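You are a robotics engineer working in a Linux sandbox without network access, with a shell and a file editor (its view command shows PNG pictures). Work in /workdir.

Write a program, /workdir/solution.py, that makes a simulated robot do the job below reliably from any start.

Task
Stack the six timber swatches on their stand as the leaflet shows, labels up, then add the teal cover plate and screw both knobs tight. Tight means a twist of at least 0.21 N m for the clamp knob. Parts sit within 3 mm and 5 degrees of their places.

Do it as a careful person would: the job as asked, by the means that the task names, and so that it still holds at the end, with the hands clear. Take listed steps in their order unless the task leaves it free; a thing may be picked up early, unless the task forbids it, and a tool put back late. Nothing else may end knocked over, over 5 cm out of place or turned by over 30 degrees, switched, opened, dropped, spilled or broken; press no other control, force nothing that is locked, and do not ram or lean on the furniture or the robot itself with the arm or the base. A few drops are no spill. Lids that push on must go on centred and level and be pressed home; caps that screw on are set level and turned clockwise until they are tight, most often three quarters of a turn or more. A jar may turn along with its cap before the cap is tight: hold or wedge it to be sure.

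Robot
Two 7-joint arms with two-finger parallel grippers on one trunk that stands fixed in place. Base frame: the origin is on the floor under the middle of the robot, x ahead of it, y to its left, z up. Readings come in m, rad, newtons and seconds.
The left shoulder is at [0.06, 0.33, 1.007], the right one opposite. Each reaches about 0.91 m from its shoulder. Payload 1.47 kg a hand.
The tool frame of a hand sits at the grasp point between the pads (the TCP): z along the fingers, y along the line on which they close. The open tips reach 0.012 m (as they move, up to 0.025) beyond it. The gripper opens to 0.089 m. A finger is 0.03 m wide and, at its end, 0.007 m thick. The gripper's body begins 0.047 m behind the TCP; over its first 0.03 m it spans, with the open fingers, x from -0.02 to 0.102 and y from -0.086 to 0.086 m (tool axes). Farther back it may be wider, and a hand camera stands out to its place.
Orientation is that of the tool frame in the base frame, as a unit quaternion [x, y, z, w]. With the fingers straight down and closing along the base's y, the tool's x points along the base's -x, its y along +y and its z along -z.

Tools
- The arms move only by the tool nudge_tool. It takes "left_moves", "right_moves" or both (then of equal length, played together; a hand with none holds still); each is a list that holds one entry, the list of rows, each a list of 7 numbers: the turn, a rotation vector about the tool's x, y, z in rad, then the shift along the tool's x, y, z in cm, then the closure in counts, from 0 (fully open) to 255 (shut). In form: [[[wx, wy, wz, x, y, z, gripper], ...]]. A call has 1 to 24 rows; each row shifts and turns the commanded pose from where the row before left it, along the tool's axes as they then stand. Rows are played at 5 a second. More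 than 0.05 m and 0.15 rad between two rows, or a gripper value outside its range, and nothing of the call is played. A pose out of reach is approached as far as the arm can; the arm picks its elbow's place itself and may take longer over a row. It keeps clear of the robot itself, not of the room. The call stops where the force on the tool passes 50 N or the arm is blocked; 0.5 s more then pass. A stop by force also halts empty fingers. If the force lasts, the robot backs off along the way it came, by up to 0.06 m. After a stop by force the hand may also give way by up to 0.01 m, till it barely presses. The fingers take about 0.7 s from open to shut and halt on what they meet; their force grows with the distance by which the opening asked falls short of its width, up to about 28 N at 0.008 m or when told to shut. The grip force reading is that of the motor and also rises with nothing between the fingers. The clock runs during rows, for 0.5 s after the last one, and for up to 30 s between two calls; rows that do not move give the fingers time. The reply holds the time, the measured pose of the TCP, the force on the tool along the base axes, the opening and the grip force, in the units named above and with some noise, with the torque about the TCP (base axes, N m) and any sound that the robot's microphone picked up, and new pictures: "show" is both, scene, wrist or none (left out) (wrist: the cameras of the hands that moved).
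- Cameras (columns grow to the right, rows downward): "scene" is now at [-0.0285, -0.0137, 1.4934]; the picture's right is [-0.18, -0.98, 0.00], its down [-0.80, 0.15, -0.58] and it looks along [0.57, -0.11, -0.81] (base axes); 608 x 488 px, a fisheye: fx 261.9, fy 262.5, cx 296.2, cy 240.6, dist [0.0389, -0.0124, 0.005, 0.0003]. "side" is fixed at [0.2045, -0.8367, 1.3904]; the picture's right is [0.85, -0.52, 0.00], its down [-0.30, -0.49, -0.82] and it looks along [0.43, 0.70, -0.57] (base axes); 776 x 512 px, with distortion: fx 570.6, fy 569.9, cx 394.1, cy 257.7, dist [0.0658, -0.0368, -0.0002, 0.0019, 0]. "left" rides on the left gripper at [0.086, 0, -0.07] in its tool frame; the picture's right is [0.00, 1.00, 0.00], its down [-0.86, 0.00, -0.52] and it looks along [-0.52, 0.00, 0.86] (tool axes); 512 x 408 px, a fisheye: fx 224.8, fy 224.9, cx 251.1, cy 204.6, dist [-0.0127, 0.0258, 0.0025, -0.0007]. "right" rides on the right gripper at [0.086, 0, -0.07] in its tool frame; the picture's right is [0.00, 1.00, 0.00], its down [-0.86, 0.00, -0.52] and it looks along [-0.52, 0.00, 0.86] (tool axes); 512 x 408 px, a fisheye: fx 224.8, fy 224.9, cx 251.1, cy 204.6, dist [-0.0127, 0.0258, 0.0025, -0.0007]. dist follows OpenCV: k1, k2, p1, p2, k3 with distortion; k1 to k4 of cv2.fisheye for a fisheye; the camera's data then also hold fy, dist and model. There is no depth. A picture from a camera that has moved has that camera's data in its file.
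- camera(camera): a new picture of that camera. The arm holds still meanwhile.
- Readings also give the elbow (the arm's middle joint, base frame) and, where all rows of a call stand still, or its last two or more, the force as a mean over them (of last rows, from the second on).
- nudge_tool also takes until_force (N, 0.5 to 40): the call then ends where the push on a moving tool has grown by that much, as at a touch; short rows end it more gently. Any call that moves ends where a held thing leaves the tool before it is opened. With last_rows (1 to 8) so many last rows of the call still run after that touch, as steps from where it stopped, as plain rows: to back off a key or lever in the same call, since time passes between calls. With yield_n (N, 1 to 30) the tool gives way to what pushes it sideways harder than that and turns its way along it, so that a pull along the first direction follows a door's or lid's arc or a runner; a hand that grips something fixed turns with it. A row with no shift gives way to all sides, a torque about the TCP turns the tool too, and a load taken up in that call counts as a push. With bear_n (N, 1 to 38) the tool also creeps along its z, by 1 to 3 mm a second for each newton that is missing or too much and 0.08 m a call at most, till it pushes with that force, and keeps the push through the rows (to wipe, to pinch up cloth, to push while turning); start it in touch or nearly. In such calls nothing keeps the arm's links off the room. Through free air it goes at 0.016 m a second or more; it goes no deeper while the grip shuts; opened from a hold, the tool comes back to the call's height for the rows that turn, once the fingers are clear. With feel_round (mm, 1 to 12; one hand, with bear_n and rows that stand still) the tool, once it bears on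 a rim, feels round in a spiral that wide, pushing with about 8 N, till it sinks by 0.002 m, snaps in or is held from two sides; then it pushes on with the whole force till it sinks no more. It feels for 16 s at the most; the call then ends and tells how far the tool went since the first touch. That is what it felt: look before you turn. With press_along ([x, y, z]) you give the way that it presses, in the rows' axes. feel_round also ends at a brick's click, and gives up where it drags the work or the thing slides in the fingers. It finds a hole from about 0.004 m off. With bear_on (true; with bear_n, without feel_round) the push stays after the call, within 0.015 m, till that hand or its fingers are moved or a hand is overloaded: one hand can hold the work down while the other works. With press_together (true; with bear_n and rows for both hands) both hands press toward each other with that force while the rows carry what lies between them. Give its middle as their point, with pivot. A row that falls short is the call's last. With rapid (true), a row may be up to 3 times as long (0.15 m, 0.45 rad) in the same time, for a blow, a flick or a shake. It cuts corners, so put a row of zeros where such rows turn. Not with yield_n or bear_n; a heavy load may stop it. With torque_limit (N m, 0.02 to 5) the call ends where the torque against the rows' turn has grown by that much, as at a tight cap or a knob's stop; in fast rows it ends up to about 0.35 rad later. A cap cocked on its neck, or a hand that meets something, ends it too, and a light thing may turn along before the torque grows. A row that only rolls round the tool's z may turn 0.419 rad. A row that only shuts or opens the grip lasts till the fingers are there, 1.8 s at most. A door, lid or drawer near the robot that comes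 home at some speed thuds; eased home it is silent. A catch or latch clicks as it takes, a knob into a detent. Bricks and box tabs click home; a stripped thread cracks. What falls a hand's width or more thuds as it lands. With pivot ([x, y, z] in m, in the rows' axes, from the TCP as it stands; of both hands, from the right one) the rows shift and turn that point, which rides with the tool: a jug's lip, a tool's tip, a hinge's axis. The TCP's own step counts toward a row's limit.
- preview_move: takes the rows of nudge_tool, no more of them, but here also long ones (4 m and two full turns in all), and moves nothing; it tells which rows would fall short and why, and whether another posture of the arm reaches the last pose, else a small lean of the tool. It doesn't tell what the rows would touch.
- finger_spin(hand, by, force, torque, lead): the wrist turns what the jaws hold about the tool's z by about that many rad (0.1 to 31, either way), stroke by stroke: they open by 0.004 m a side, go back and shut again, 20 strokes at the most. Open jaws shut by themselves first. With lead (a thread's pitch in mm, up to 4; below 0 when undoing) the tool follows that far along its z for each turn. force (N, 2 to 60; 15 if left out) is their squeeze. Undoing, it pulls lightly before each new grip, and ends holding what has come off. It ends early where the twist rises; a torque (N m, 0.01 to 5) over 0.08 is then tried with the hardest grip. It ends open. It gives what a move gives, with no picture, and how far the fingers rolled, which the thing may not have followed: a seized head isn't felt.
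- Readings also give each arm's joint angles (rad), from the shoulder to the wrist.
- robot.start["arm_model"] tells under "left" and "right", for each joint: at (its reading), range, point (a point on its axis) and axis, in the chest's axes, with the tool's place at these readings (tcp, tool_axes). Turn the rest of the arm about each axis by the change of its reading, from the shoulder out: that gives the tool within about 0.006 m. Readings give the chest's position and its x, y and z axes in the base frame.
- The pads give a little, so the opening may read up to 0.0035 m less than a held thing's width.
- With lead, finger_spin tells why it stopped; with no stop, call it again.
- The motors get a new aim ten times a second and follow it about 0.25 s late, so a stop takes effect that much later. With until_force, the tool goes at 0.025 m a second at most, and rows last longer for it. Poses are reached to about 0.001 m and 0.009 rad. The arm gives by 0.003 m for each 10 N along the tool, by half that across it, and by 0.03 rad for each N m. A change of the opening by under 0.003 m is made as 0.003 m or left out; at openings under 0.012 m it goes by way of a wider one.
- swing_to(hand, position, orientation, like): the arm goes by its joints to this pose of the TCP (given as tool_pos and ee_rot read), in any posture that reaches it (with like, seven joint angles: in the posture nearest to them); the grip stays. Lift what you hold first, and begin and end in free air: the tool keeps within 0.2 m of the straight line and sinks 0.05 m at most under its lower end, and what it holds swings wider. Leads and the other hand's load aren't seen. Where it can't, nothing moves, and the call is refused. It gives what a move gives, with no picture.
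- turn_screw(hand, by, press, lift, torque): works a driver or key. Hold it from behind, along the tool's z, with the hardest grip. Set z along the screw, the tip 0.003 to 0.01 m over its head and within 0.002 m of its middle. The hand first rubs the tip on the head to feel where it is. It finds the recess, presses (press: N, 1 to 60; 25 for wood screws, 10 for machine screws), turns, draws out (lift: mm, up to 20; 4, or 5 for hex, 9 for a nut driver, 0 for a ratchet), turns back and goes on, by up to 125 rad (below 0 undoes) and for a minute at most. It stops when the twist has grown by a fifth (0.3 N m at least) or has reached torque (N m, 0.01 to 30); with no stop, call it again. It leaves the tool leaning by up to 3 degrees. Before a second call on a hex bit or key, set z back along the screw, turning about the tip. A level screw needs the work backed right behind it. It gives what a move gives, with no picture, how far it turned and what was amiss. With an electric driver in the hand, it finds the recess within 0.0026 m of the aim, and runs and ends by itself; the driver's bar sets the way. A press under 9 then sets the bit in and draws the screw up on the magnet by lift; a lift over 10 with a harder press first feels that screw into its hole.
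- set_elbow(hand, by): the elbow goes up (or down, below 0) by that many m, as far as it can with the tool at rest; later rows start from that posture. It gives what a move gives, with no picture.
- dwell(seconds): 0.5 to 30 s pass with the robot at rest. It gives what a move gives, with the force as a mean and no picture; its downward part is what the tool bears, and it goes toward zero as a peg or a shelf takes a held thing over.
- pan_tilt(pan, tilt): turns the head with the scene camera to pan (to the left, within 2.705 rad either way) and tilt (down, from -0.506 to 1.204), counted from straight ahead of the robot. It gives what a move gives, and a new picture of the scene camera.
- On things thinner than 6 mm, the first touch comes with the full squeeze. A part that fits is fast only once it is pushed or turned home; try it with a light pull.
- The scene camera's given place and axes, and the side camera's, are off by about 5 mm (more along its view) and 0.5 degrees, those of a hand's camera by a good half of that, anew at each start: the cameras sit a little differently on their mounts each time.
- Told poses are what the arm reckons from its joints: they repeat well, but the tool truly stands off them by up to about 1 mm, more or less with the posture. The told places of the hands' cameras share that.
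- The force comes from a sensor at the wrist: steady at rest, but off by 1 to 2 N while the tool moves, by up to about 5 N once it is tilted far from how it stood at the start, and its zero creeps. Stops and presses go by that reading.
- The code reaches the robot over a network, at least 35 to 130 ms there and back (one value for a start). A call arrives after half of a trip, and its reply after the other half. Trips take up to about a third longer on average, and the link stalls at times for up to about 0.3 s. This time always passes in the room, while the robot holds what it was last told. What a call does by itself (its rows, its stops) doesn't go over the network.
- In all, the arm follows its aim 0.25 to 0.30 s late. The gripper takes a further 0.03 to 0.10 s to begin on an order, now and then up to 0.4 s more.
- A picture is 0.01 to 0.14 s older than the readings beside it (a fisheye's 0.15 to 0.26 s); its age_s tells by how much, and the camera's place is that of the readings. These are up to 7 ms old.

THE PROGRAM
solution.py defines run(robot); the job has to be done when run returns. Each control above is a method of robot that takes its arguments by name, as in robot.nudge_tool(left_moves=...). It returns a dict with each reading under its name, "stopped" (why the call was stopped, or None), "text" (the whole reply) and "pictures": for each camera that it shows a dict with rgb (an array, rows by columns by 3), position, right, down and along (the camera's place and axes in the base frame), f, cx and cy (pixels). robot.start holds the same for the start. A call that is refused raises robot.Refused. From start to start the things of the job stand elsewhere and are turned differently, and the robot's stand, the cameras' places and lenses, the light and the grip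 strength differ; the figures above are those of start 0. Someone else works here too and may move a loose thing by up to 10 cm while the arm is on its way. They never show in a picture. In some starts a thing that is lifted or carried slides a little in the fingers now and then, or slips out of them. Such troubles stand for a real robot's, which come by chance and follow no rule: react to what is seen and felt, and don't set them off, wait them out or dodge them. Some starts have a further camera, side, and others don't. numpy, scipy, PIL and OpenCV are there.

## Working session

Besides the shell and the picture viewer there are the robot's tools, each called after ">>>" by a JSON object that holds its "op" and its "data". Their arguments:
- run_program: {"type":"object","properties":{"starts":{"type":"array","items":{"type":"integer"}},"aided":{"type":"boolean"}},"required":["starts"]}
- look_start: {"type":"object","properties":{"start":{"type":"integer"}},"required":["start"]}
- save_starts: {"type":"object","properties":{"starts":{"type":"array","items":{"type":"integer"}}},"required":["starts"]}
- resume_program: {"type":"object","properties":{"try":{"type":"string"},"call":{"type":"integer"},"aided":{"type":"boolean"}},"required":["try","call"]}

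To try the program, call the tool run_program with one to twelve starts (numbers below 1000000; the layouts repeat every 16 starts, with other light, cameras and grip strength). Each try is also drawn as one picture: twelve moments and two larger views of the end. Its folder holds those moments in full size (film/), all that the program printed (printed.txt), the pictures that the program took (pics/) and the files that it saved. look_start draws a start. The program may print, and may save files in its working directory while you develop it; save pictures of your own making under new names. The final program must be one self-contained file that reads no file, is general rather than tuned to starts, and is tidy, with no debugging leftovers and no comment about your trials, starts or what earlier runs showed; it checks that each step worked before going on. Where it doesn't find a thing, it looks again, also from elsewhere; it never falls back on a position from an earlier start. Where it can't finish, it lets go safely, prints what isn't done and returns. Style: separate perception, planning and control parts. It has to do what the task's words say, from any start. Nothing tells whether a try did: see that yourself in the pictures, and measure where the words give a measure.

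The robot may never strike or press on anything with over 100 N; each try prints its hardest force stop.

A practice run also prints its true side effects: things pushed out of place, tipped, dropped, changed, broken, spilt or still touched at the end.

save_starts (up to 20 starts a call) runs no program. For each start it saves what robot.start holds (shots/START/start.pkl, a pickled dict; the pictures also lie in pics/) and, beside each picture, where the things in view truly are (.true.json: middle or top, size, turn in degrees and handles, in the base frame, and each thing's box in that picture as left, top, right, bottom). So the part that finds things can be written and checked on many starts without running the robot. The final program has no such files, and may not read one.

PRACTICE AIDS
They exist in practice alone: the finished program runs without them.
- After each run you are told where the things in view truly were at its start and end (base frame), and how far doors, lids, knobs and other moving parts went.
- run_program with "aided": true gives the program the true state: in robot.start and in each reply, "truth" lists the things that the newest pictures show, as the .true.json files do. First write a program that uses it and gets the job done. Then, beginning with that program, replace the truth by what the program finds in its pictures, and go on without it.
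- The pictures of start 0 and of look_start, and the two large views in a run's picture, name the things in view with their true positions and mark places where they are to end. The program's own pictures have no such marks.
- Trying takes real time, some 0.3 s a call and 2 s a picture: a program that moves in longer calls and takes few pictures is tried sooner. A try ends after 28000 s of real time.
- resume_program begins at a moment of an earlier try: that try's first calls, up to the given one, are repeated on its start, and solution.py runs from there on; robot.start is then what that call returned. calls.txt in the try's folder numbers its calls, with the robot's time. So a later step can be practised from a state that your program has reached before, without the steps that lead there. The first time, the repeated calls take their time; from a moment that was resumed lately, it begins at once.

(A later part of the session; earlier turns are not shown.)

View /workdir/runs/007_start6/film.png

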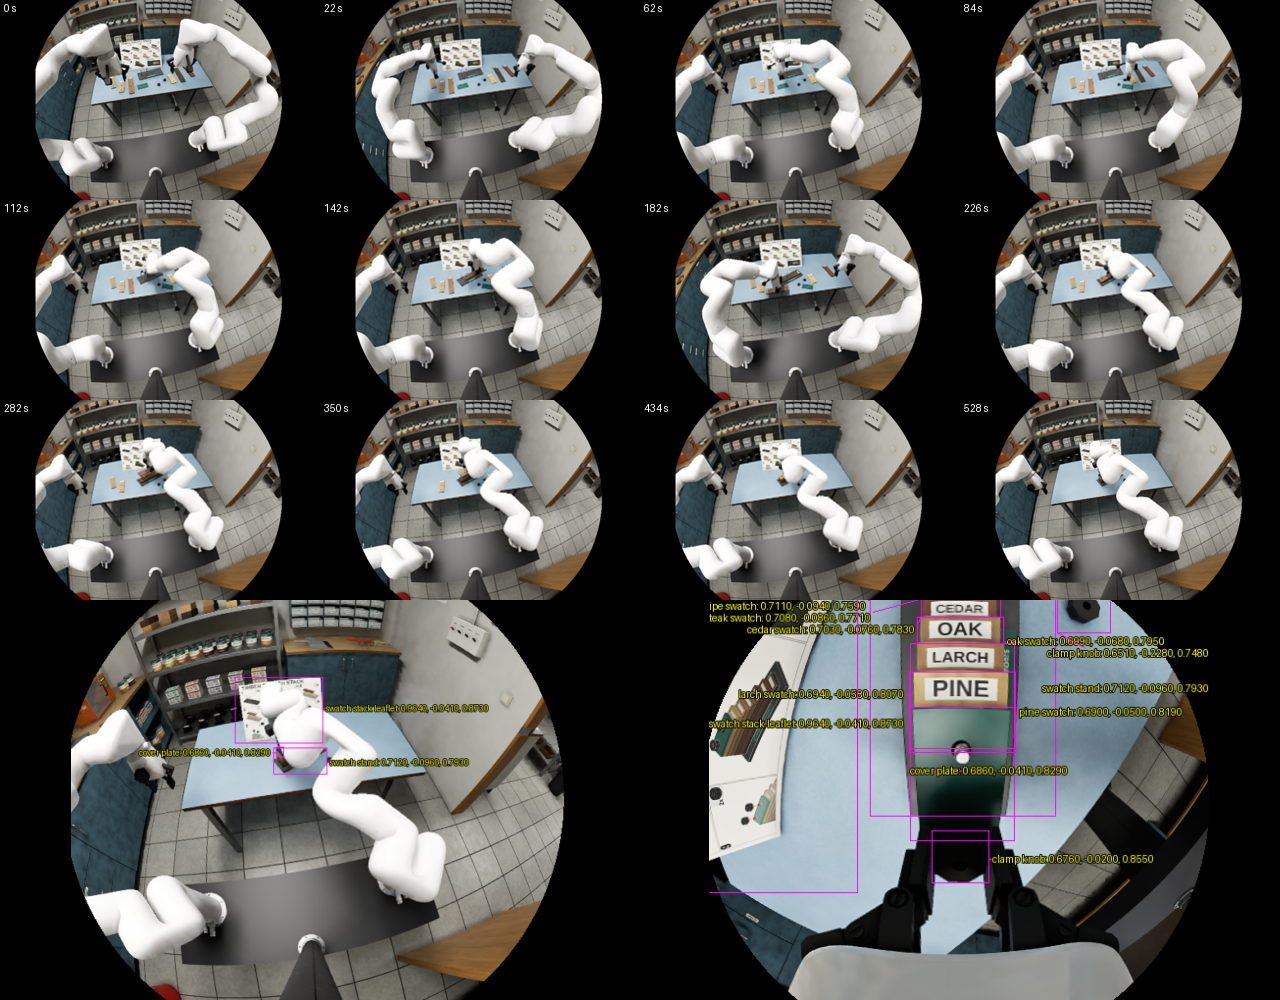

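```bash
cd /workdir; cat runs/005_start8/printed.txt | cut -c1-220 | tail -60; echo; tail -5 runs/005_start8/calls.txt | cut -c1-400
```

```text
[40 77]     r [ 0.5572 -0.0619  0.8171] d(-0.6 0.0 0.4|0 0 0) F [-0.2, -0.1, -0.5] [0.02, -0.04, 0.01] g 0.064  
[40 77] drag [-0.047  -0.0171  0.    ] [] -0.0329
[41 78]     r [ 0.5573 -0.0625  0.8871] d(0.7 -0.1 -0.8|-3 -0 0) F [0.1, -0.4, -0.4] [0.07, 0.01, 0.0] g 0.0887  
[42 82]     r [ 0.6933 -0.069   0.8971] d(0.2 1.0 1.0|2 -4 2) F [-0.2, -0.4, 0.0] [0.06, -0.04, 0.03] g 0.0887  
[43 83]     r [ 0.6933 -0.069   0.8971] d(-0.3 -0.7 -0.1|1 -4 -2) F [0.0, -0.4, 0.0] [0.06, -0.01, 0.03] g 0.0887  
[44 84] confirm stand d(2.0 -0.2 0.3|-0 0 -2) holeE:20/0.90 labelE:20/1.00 mark:28/0.64 side:90/1.00 stud:28/0.89 T(-0.2 -1.4 -0.6)
[45 85]     r [ 0.7056 -0.0711  0.8758] d(-0.6 0.6 0.2|-6 3 3) F [0.2, -0.1, 0.0] [0.02, 0.03, 0.01] g 0.0279  
[46 88]     r [ 0.7331 -0.0714  0.8281] d(0.1 -1.3 0.4|-2 2 -4) F [0.0, -0.1, -0.3] [0.03, -0.03, 0.02] g 0.0279 {'until_force': 4} 
[48 92]     r [ 0.6861 -0.0882  0.828 ] d(-1.6 -5.9 2.4|8 -2 -6) F [5.0, 5.6, -0.7] [0.06, 0.06, 0.07] g 0.0076  
[50 94]     r [ 0.6458 -0.0822  0.8945] d(1.1 4.9 -2.1|-3 0 5) F [0.1, -0.8, -0.1] [0.11, 0.0, 0.05] g 0.0276  
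[52 96] unconfirmed stand holeE:20/0.90 labelE:20/1.00 mark:28/0.86 side:100/0.75 stud:28/0.04
[52 96] found stand [ 0.7017 -0.1164  0.754 ] T(-0.3 -1.4 -0.1)
[52 96] drag [-0.0188  0.0068  0.    ] [] 0.0079
[53 98]     r [ 0.659  -0.086   0.8973] d(1.4 -0.2 -0.4|-4 -1 -0) F [0.0, -0.4, -0.1] [0.05, -0.02, 0.02] g 0.0887  
[54 99]     r [ 0.659  -0.086   0.8973] d(-0.5 0.2 -0.2|5 1 4) F [0.0, -0.4, 0.2] [0.06, 0.01, 0.03] g 0.0887  
[55 100] confirm stand d(-0.1 0.0 0.1|1 0 -0) holeE:20/0.90 labelE:20/1.00 mark:28/0.74 side:90/1.00 stud:28/0.93 T(-0.3 -1.3 -0.1)
[56 101]     r [ 0.6714 -0.0848  0.8757] d(-0.4 -0.3 0.3|-8 0 -1) F [0.0, -0.3, -0.3] [0.05, -0.03, 0.02] g 0.0279  
[57 104]     r [ 0.6988 -0.0824  0.828 ] d(-0.8 -0.4 0.9|1 3 1) F [-0.2, -0.3, 0.2] [0.05, -0.01, 0.02] g 0.0279 {'until_force': 4} 
[59 106]     r [ 0.6798 -0.0757  0.8271] d(2.6 4.3 2.9|3 4 -3) F [7.6, -3.3, 0.1] [-0.04, -0.18, -0.02] g 0.0076  
[61 109]     r [ 0.6432 -0.0829  0.8949] d(-1.8 -3.8 -3.5|4 -8 1) F [0.6, -0.6, -0.3] [0.09, 0.04, 0.05] g 0.0276  
[63 111] confirm stand d(4.5 6.8 0.2|0 0 -5) holeE:20/0.95 labelE:20/1.00 mark:28/0.75 side:100/1.00 stud:28/0.93 T(-0.6 -0.7 0.1)
[64 115]     r [ 0.6923 -0.1127  0.8902] d(-0.8 0.2 0.3|3 -5 -1) F [0.0, -0.1, -0.6] [0.03, -0.01, -0.01] g 0.0887  
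[65 115]     r [ 0.6923 -0.1127  0.8902] d(0.4 -0.1 -0.1|0 7 -1) F [-0.1, -0.3, -0.2] [0.05, -0.01, 0.0] g 0.0887  
[66 116] confirm stand d(0.0 0.7 -0.0|0 -1 -1) holeE:20/0.96 labelE:20/1.00 mark:28/0.38 side:100/1.00 stud:56/0.78 T(0.1 -0.6 0.1)
[66 116] == checkpoint drawn
[67 119]     r [ 0.7252 -0.3834  0.8871] d(-0.5 0.4 -0.1|-4 0 0) F [-0.5, -0.3, -0.2] [0.04, -0.07, -0.01] g 0.0887  
[68 120]     r [ 0.7252 -0.3834  0.8455] d(0.1 -0.8 0.0|4 4 2) F [0.1, 0.0, 0.1] [0.01, 0.01, 0.0] g 0.0887  
[69 121] confirm ipe d(-0.0 -0.9 -0.1|0 0 -1) hole:32/1.00 holeE:10/1.00 mark:11/1.00 side:88/0.81 T(0.1 -1.2 -0.5)
[70 122]     r [ 0.7251 -0.3843  0.7905] d(0.4 0.5 -0.6|-2 -4 1) F [0.3, -0.4, 0.0] [0.07, 0.03, -0.01] g 0.064  
[71 124]     r [ 0.7251 -0.3843  0.7655] d(0.1 -0.6 1.0|6 -4 -7) F [-0.3, 0.0, 0.1] [0.01, -0.04, 0.0] g 0.064 {'until_force': 4} 
[72 124]     r [ 0.7251 -0.3843  0.7655] d(-0.1 0.2 -0.7|-6 4 1) F [-0.4, -0.5, -0.2] [0.08, -0.06, -0.01] g 0.064  
[73 126]     r [ 0.7251 -0.3843  0.7655] d(-0.5 1.0 0.5|2 -2 1) F [0.1, -0.2, 0.1] [0.02, 0.01, -0.01] g 0.064  
[74 127]     r [ 0.7251 -0.3843  0.7655] d(-0.2 -0.1 0.1|2 -2 1) F [0.0, -0.1, 0.0] [0.01, 0.0, -0.01] g 0.064  
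[76 130]     r [ 0.7252 -0.3844  0.7957] d(0.3 -1.4 -0.3|0 0 0) F [-0.1, 0.2, -1.6] [-0.02, -0.03, -0.01] g 0.05  
[77 131]     r [ 0.7255 -0.383   0.8061] d(-0.3 0.0 0.9|0 0 0) F [-0.1, -0.3, -1.9] [0.04, -0.02, -0.01] g 0.05  
[78 134]     r [ 0.6093 -0.1276  0.8901] d(0.4 0.5 -0.1|2 6 -2) F [0.0, -0.1, -1.7] [0.0, 0.01, -0.01] g 0.05  
[79 135]     r [ 0.6093 -0.1276  0.8901] d(-0.3 -1.1 0.3|-2 -2 1) F [0.0, 0.0, -1.6] [0.0, -0.02, -0.01] g 0.05  
[80 135] held ipe d(-0.9 -0.3 -2.9|0 -13 -2) hole:21/1.00 labelE:10/1.00 mark:11/1.00 side:56/1.00
[80 135] confirm stand d(0.3 -0.3 -0.1|0 -0 -0) holeE:2/1.00 labelE:14/1.00 side:50/0.94 stud:28/0.89 T(-0.2 -0.9 0.1)
[81 137] SOUND thud
[81 137]     r [ 0.694  -0.1167  0.8899] d(0.5 2.2 0.8|-5 1 2) F [0.1, -0.1, -0.3] [0.01, 0.02, 0.0] g 0.0  stopped in row 3 (right hand): the held thing left the tool; the commanded pose is now the measured one
[82 138] SLIPPED ipe 0.0
[83 138]     r [ 0.6918 -0.1175  0.9193] d(0.5 0.3 2.3|-2 1 0) F [-0.2, -0.3, -1.3] [0.05, -0.02, 0.0] g 0.0  
Traceback (most recent call last):
  File "solution.py", line 1224, in run
    job.stack(name)
    ~~~~~~~~~^^^^^^
  File "solution.py", line 1181, in stack
    self.measure_load(arm, arm.look())
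    ~~~~~~~~~~~~~~~~~^^^^^^^^^^^^^^^^^
  File "solution.py", line 1070, in measure_load
    self.check_load(arm)
    ~~~~~~~~~~~~~~~^^^^^
  File "solution.py", line 1038, in check_load
    raise Slipped
<run_path>.Slipped

80 135.4 s nudge_tool
81 136.8 s nudge_tool
82 137.5 s nudge_tool
83 138.3 s nudge_tool
84 139.6 s nudge_tool
```

```bash
cd /workdir/dev; python t7.py; grep -h "layer\|seated\|confirm stand\|unconfirmed stand" ../runs/007_start{9,6}/printed.txt | cut -c1-150
```

```text
0 12.4s [-0.049  0.009] sec>r0 cov>r0 | tea>r36,0(0.73 -0.41 -5) oak>l36,-25(0.58 -0.36 -71) lar>l36,-25(0.57 -0.35 -81) ret 0
1 9.9s [-0.05  0.  ] fir>r0 sec>r0 cov>r0 | ipe>r0,0(0.75 -0.41 1) tea>l0,0(0.60 0.12 -73) ced>r0,0(0.71 -0.51 9) oak>l0,0(0.62 0.09 22) lar>l12,0(0.61 0.10 -3) ret 0
2 7.9s [-0.079  0.014] sec>r0 cov>r0 | tea>l0,0(0.58 0.11 80) oak>l0,0(0.58 0.12 -71) lar>l0,0(0.61 0.10 22) ret 44
3 15.1s [-0.066 -0.024] sec>r0 cov>r0 | tea>r24,0(0.61 -0.33 -77) ced>r12,0(0.71 -0.51 1) oak>l36,0(0.60 -0.31 -67) lar>l36,0(0.60 -0.30 -67) ret 0
4 15.4s [-0.098 -0.017] fir>r0 sec>r0 cov>r0 | ipe>r12,0(0.75 -0.41 1) tea>l0,0(0.60 0.10 -64) oak>l0,0(0.62 0.09 8) lar>l0,0(0.61 0.10 6) pine NONE ret 0
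5 19.4s [-0.11  0.  ] fir>r0 sec>r0 cov>r0 | tea>r24,0(0.58 -0.39 84) oak>l36,-25(0.60 -0.35 -64) lar>l12,0(0.56 -0.01 86) ret 0
6 7.8s [-0.07  0.  ] cov>r0 | tea>r12,0(0.70 -0.39 2) ced>r12,0(0.71 -0.53 12) oak>l0,0(0.57 0.06 87) lar>l0,0(0.61 0.10 12) ret 16
7 11.0s [-0.056 -0.021] cov>r0 | tea>r24,0(0.72 -0.41 2) oak>r36,-50(0.75 -0.40 9) lar>l24,0(0.56 -0.26 -86) ret 8
8 5.0s [-0.049 -0.009] cov>r0 | tea>l0,0(0.60 0.12 -67) oak>l12,0(0.60 0.11 -67) lar>l0,0(0.61 0.10 13) ret 0
9 5.4s [-0.049  0.009] cov>r0 | tea>l0,0(0.60 0.11 -67) oak>l12,0(0.62 0.07 18) lar>l0,0(0.61 0.10 0) ret 0
10 10.0s [-0.047 -0.017] sec>r0 cov>r0 | tea>l0,0(0.57 0.10 -86) ced>r24,0(0.71 -0.51 -16) oak>l0,0(0.56 0.15 -90) lar>l0,0(0.62 0.09 -2) ret 0
11 12.4s [-0.075 -0.027] sec>r0 cov>r0 | tea>r24,0(0.73 -0.40 2) oak>l0,0(0.65 0.05 109) lar>l0,0(0.60 0.11 -54) pin>r36,-25(0.72 -0.35 3) ret 18
12 9.6s [-0.06  0.  ] sec>r0 cov>r0 | tea>l0,0(0.56 0.10 90) ced>r12,0(0.71 -0.51 -28) oak>l0,0(0.58 0.10 102) lar>l0,0(0.61 0.10 9) ret 13
13 7.4s [-0.06  0.  ] cov>r0 | tea>r12,0(0.66 -0.40 -7) oak>l0,0(0.56 0.15 87) lar>l0,0(0.61 0.10 -11) pin>r0,25(0.73 -0.34 1) ret 19
14 4.1s [-0.078 -0.045] | tea>r12,0(0.73 -0.36 30) ced>r0,0(0.71 -0.50 3) oak>l0,0(0.62 0.07 -5) lar>l0,0(0.61 0.10 -7) ret 16
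15 8.1s [-0.08  0.  ] fir>r0 sec>r0 | tea>r12,0(0.68 -0.39 -6) ced>r12,0(0.71 -0.51 0) oak>l0,0(0.62 0.07 12) lar>l0,0(0.61 0.10 0) ret 0
[39 85] confirm stand d(-3.2 -2.3 1.7|-0 0 -2) holeE:19/0.84 labelE:20/1.00 mark:28/0.43 side:90/1.00 stud:28/0.89 T(-0.1 0.3 0.5)
[48 99] unconfirmed stand holeE:20/0.90 labelE:20/0.90 mark:28/0.20 side:100/0.46 stud:28/0.93
[51 105] confirm stand d(-0.6 -0.2 0.3|0 0 1) holeE:20/0.90 labelE:20/1.00 mark:28/0.36 side:100/1.00 stud:56/0.77 T(-1.1 0.9 0.3)
[64 124] confirm stand d(0.6 -0.4 -0.4|0 -0 -2) holeE:2/1.00 labelE:13/0.92 side:50/0.92 stud:28/0.89 T(-1.3 0.3 0.1)
[70 136] seated ipe 0.2035
[74 140] confirm stand d(0.7 0.1 -0.3|-0 0 -0) holeE:8/1.00 labelE:20/1.00 mark:6/0.50 side:100/1.00 stud:52/0.75 T(-0.9 0.3 0.2)
[74 140] layer ipe d(-0.9 0.6 0.2|-0 -0 9) hole:32/0.66 holeE:10/0.90 mark:11/1.00 side:88/0.89
[110 200] confirm stand d(-0.2 -0.1 -0.0|-0 0 -2) holeE:3/1.00 labelE:20/1.00 side:50/0.96 stud:26/0.88 T(-1.1 0.5 0.1)
[118 214] seated teak 0.9459
[122 220] confirm stand d(-0.2 -0.1 0.2|-0 0 0) holeE:7/1.00 labelE:20/1.00 mark:6/0.50 side:100/1.00 stud:44/0.89 T(-1.0 0.5 0.3)
[122 220] layer teak d(-1.2 -0.0 -0.4|-0 0 -4) hole:32/0.60 holeE:10/0.80 mark:11/1.00 side:80/0.97
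[135 242] confirm stand d(0.2 -0.1 -0.0|-0 -0 -2) holeE:1/1.00 labelE:20/0.95 mark:5/0.40 side:50/0.98 stud:22/0.86 T(-1.1 0.3 0.1)
[143 256] seated cedar 0.4886
[147 260] confirm stand d(-0.1 0.1 -0.1|-0 0 -0) holeE:6/1.00 labelE:20/1.00 mark:6/0.80 side:100/1.00 stud:36/0.94 T(-1.0 0.6 0.2)
[147 260] layer cedar d(0.9 0.5 0.2|-0 0 0) hole:32/0.52 holeE:10/0.90 mark:11/1.00 side:72/1.00
[184 321] confirm stand d(-0.2 -0.2 -0.7|-0 0 -1) labelE:20/1.00 mark:5/0.76 side:10/1.00 stud:26/0.92 T(-1.3 0.7 0.2)
[193 335] seated oak 0.429
[197 340] confirm stand d(-0.3 0.1 -0.3|0 0 1) holeE:5/1.00 labelE:20/1.00 mark:4/1.00 side:100/1.00 stud:28/0.96 T(-1.0 0.9 0.3)
[197 340] layer oak d(0.0 0.5 -0.1|-0 0 -0) hole:32/0.82 holeE:10/0.90 mark:11/1.00 side:64/1.00
[232 398] confirm stand d(-0.0 -0.0 -0.9|-0 0 -0) labelE:11/1.00 mark:12/0.58 side:10/1.00 stud:28/0.93 T(-1.1 0.9 0.3)
[238 408] seated larch 0.6815
[242 412] confirm stand d(-0.1 -0.2 0.1|0 0 0) holeE:4/1.00 mark:4/1.00 side:100/1.00 stud:20/0.95 T(-1.3 1.0 0.3)
[242 412] layer larch d(-0.1 -0.5 0.2|-0 0 -4) hole:32/0.83 holeE:10/0.80 mark:11/1.00 side:56/0.98
[254 429] confirm stand d(0.3 -0.1 -0.9|-0 0 -1) labelE:3/1.00 mark:18/0.61 side:9/1.00 stud:20/0.90 T(-1.3 0.6 0.2)
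[262 442] seated pine 0.1005
[266 446] confirm stand d(-0.6 0.2 0.2|0 0 -1) holeE:2/0.50 mark:3/1.00 side:94/1.00 stud:12/1.00 T(-1.3 1.6 0.2)
[266 446] layer pine d(0.9 -0.0 0.2|-0 0 -2) hole:32/0.81 holeE:10/0.90 mark:11/1.00 side:48/1.00
[278 468] confirm stand d(1.7 -0.9 0.5|-0 -0 -5) mark:25/0.68 side:7/1.00 stud:12/1.00 T(-1.6 -0.3 -0.0)
[288 481] seated cover 7.8888
[292 487] unconfirmed stand holeE:2/0.50 mark:2/1.00 side:92/1.00 stud:4/0.75
[292 487] layer cover d(-0.3 0.5 7.7|-0 0 -4) hole:32/0.71 holeE:10/0.90 labelE:20/0.95 side:40/0.93
[305 503] unconfirmed stand holeE:5/1.00 mark:6/0.61 side:4/0.12 stud:4/0.40
[40 88] confirm stand d(2.5 0.4 0.1|0 0 -3) holeE:20/0.95 labelE:20/1.00 mark:28/0.43 side:90/1.00 stud:28/0.93 T(-0.9 -0.4 -0.4)
[49 103] unconfirmed stand holeE:20/0.80 labelE:20/0.80 mark:28/0.81 side:100/0.00 stud:28/0.00
[51 106] confirm stand d(-0.0 0.1 0.4|1 0 1) holeE:20/0.95 labelE:20/1.00 mark:28/0.54 side:91/1.00 stud:28/0.93 T(-1.0 -0.2 -0.2)
[60 121] confirm stand d(2.7 8.5 -0.4|0 0 7) holeE:20/0.95 labelE:20/1.00 mark:28/0.82 side:100/1.00 stud:28/0.93 T(-0.2 -0.8 -0.4)
[62 125] confirm stand d(0.4 0.6 -0.4|-0 -1 -1) holeE:20/0.95 labelE:20/1.00 mark:28/0.37 side:100/1.00 stud:56/0.79 T(0.6 -0.9 -0.5)
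[73 143] confirm stand d(0.4 -0.2 0.5|0 -0 1) holeE:3/1.00 labelE:14/1.00 side:50/0.98 stud:28/0.86 T(0.6 -1.4 -0.4)
[78 154] seated ipe 0.6635
[82 159] confirm stand d(0.3 -0.2 0.2|1 -1 1) holeE:8/1.00 labelE:20/1.00 mark:19/0.55 side:100/1.00 stud:52/0.84 T(0.6 -1.3 -0.4)
[82 159] layer ipe d(-0.8 -0.0 0.2|-0 -0 4) hole:32/0.64 holeE:10/0.80 mark:11/0.91 side:88/0.89
[115 215] confirm stand d(0.1 -0.3 -0.0|0 -0 -0) holeE:3/1.00 labelE:20/1.00 side:50/0.96 stud:26/0.92 T(0.4 -1.5 -0.4)
[120 225] seated teak 0.6909
[124 230] confirm stand d(-0.3 0.2 0.1|-0 -0 -1) holeE:7/1.00 labelE:20/1.00 mark:6/0.50 side:100/1.00 stud:44/0.95 T(0.6 -0.9 -0.5)
[124 230] layer teak d(0.4 0.7 -0.5|-0 0 -1) hole:32/0.51 holeE:10/0.70 mark:11/1.00 side:80/0.99
[153 271] confirm stand d(0.1 -0.3 -0.4|0 -0 0) holeE:1/1.00 labelE:20/1.00 mark:4/0.25 side:50/0.94 stud:22/0.86 T(0.4 -1.2 -0.5)
[161 285] seated cedar 0.6399
[165 291] confirm stand d(0.1 -0.0 0.0|-0 -0 1) holeE:6/1.00 labelE:20/1.00 mark:4/0.50 side:100/1.00 stud:36/0.89 T(0.6 -1.0 -0.4)
[165 291] layer cedar d(-0.6 0.5 0.3|-0 0 5) hole:32/0.75 holeE:10/0.90 mark:11/1.00 side:72/0.99
[196 346] confirm stand d(-0.1 -0.3 -0.3|-0 0 -1) labelE:20/1.00 mark:5/0.52 side:10/1.00 stud:27/1.00 T(0.3 -1.1 -0.5)
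[203 358] seated oak 0.3807
[207 362] confirm stand d(-0.5 -0.1 -0.2|1 -0 -0) holeE:5/1.00 labelE:20/1.00 mark:4/1.00 side:100/1.00 stud:28/0.96 T(0.4 -0.6 -0.4)
[207 362] layer oak d(0.3 0.5 -0.3|0 0 2) hole:32/0.84 holeE:10/0.88 mark:11/1.00 side:64/0.97
[243 421] confirm stand d(0.4 -0.2 -0.6|-0 0 -1) labelE:11/1.00 mark:11/0.80 side:10/1.00 stud:28/0.96 T(0.4 -1.0 -0.5)
[251 434] seated larch 0.531
[255 438] confirm stand d(0.5 -0.3 0.1|0 0 -0) holeE:4/1.00 mark:3/0.33 side:98/1.00 stud:20/0.85 T(0.3 -1.1 -0.5)
[255 438] layer larch d(-0.9 0.6 0.2|0 0 -1) hole:32/0.77 holeE:10/0.90 mark:11/1.00 side:56/0.93
[266 454] confirm stand d(0.2 -0.6 0.6|-0 -0 -3) labelE:1/0.00 mark:18/0.83 side:9/1.00 stud:20/0.90 T(-0.1 -1.6 -0.6)
[271 463] seated pine 0.2469
[275 467] confirm stand d(-0.8 0.1 0.1|0 0 -0) holeE:2/1.00 mark:2/1.00 side:94/1.00 stud:12/0.83 T(0.1 -0.4 -0.5)
[275 467] layer pine d(0.5 0.4 0.1|0 0 2) hole:32/0.90 holeE:10/1.00 labelE:10/1.00 mark:11/1.00 side:48/0.98
[289 491] confirm stand d(1.3 -1.0 0.8|-0 -0 -4) mark:25/0.88 side:7/1.00 stud:12/1.00 T(-0.3 -1.9 -0.7)
[295 500] seated cover 0.1348
[299 504] confirm stand d(-0.1 -0.2 0.2|-0 0 0) holeE:1/0.00 mark:2/1.00 side:92/1.00 stud:8/0.88 T(-0.2 -0.4 -0.5)
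[299 504] layer cover d(0.8 0.6 0.1|-0 -0 -4) hole:32/0.39 holeE:10/1.00 labelE:10/1.00 side:40/1.00
[310 518] unconfirmed stand holeE:5/1.00 mark:5/0.40 side:4/0.00 stud:4/0.50
```

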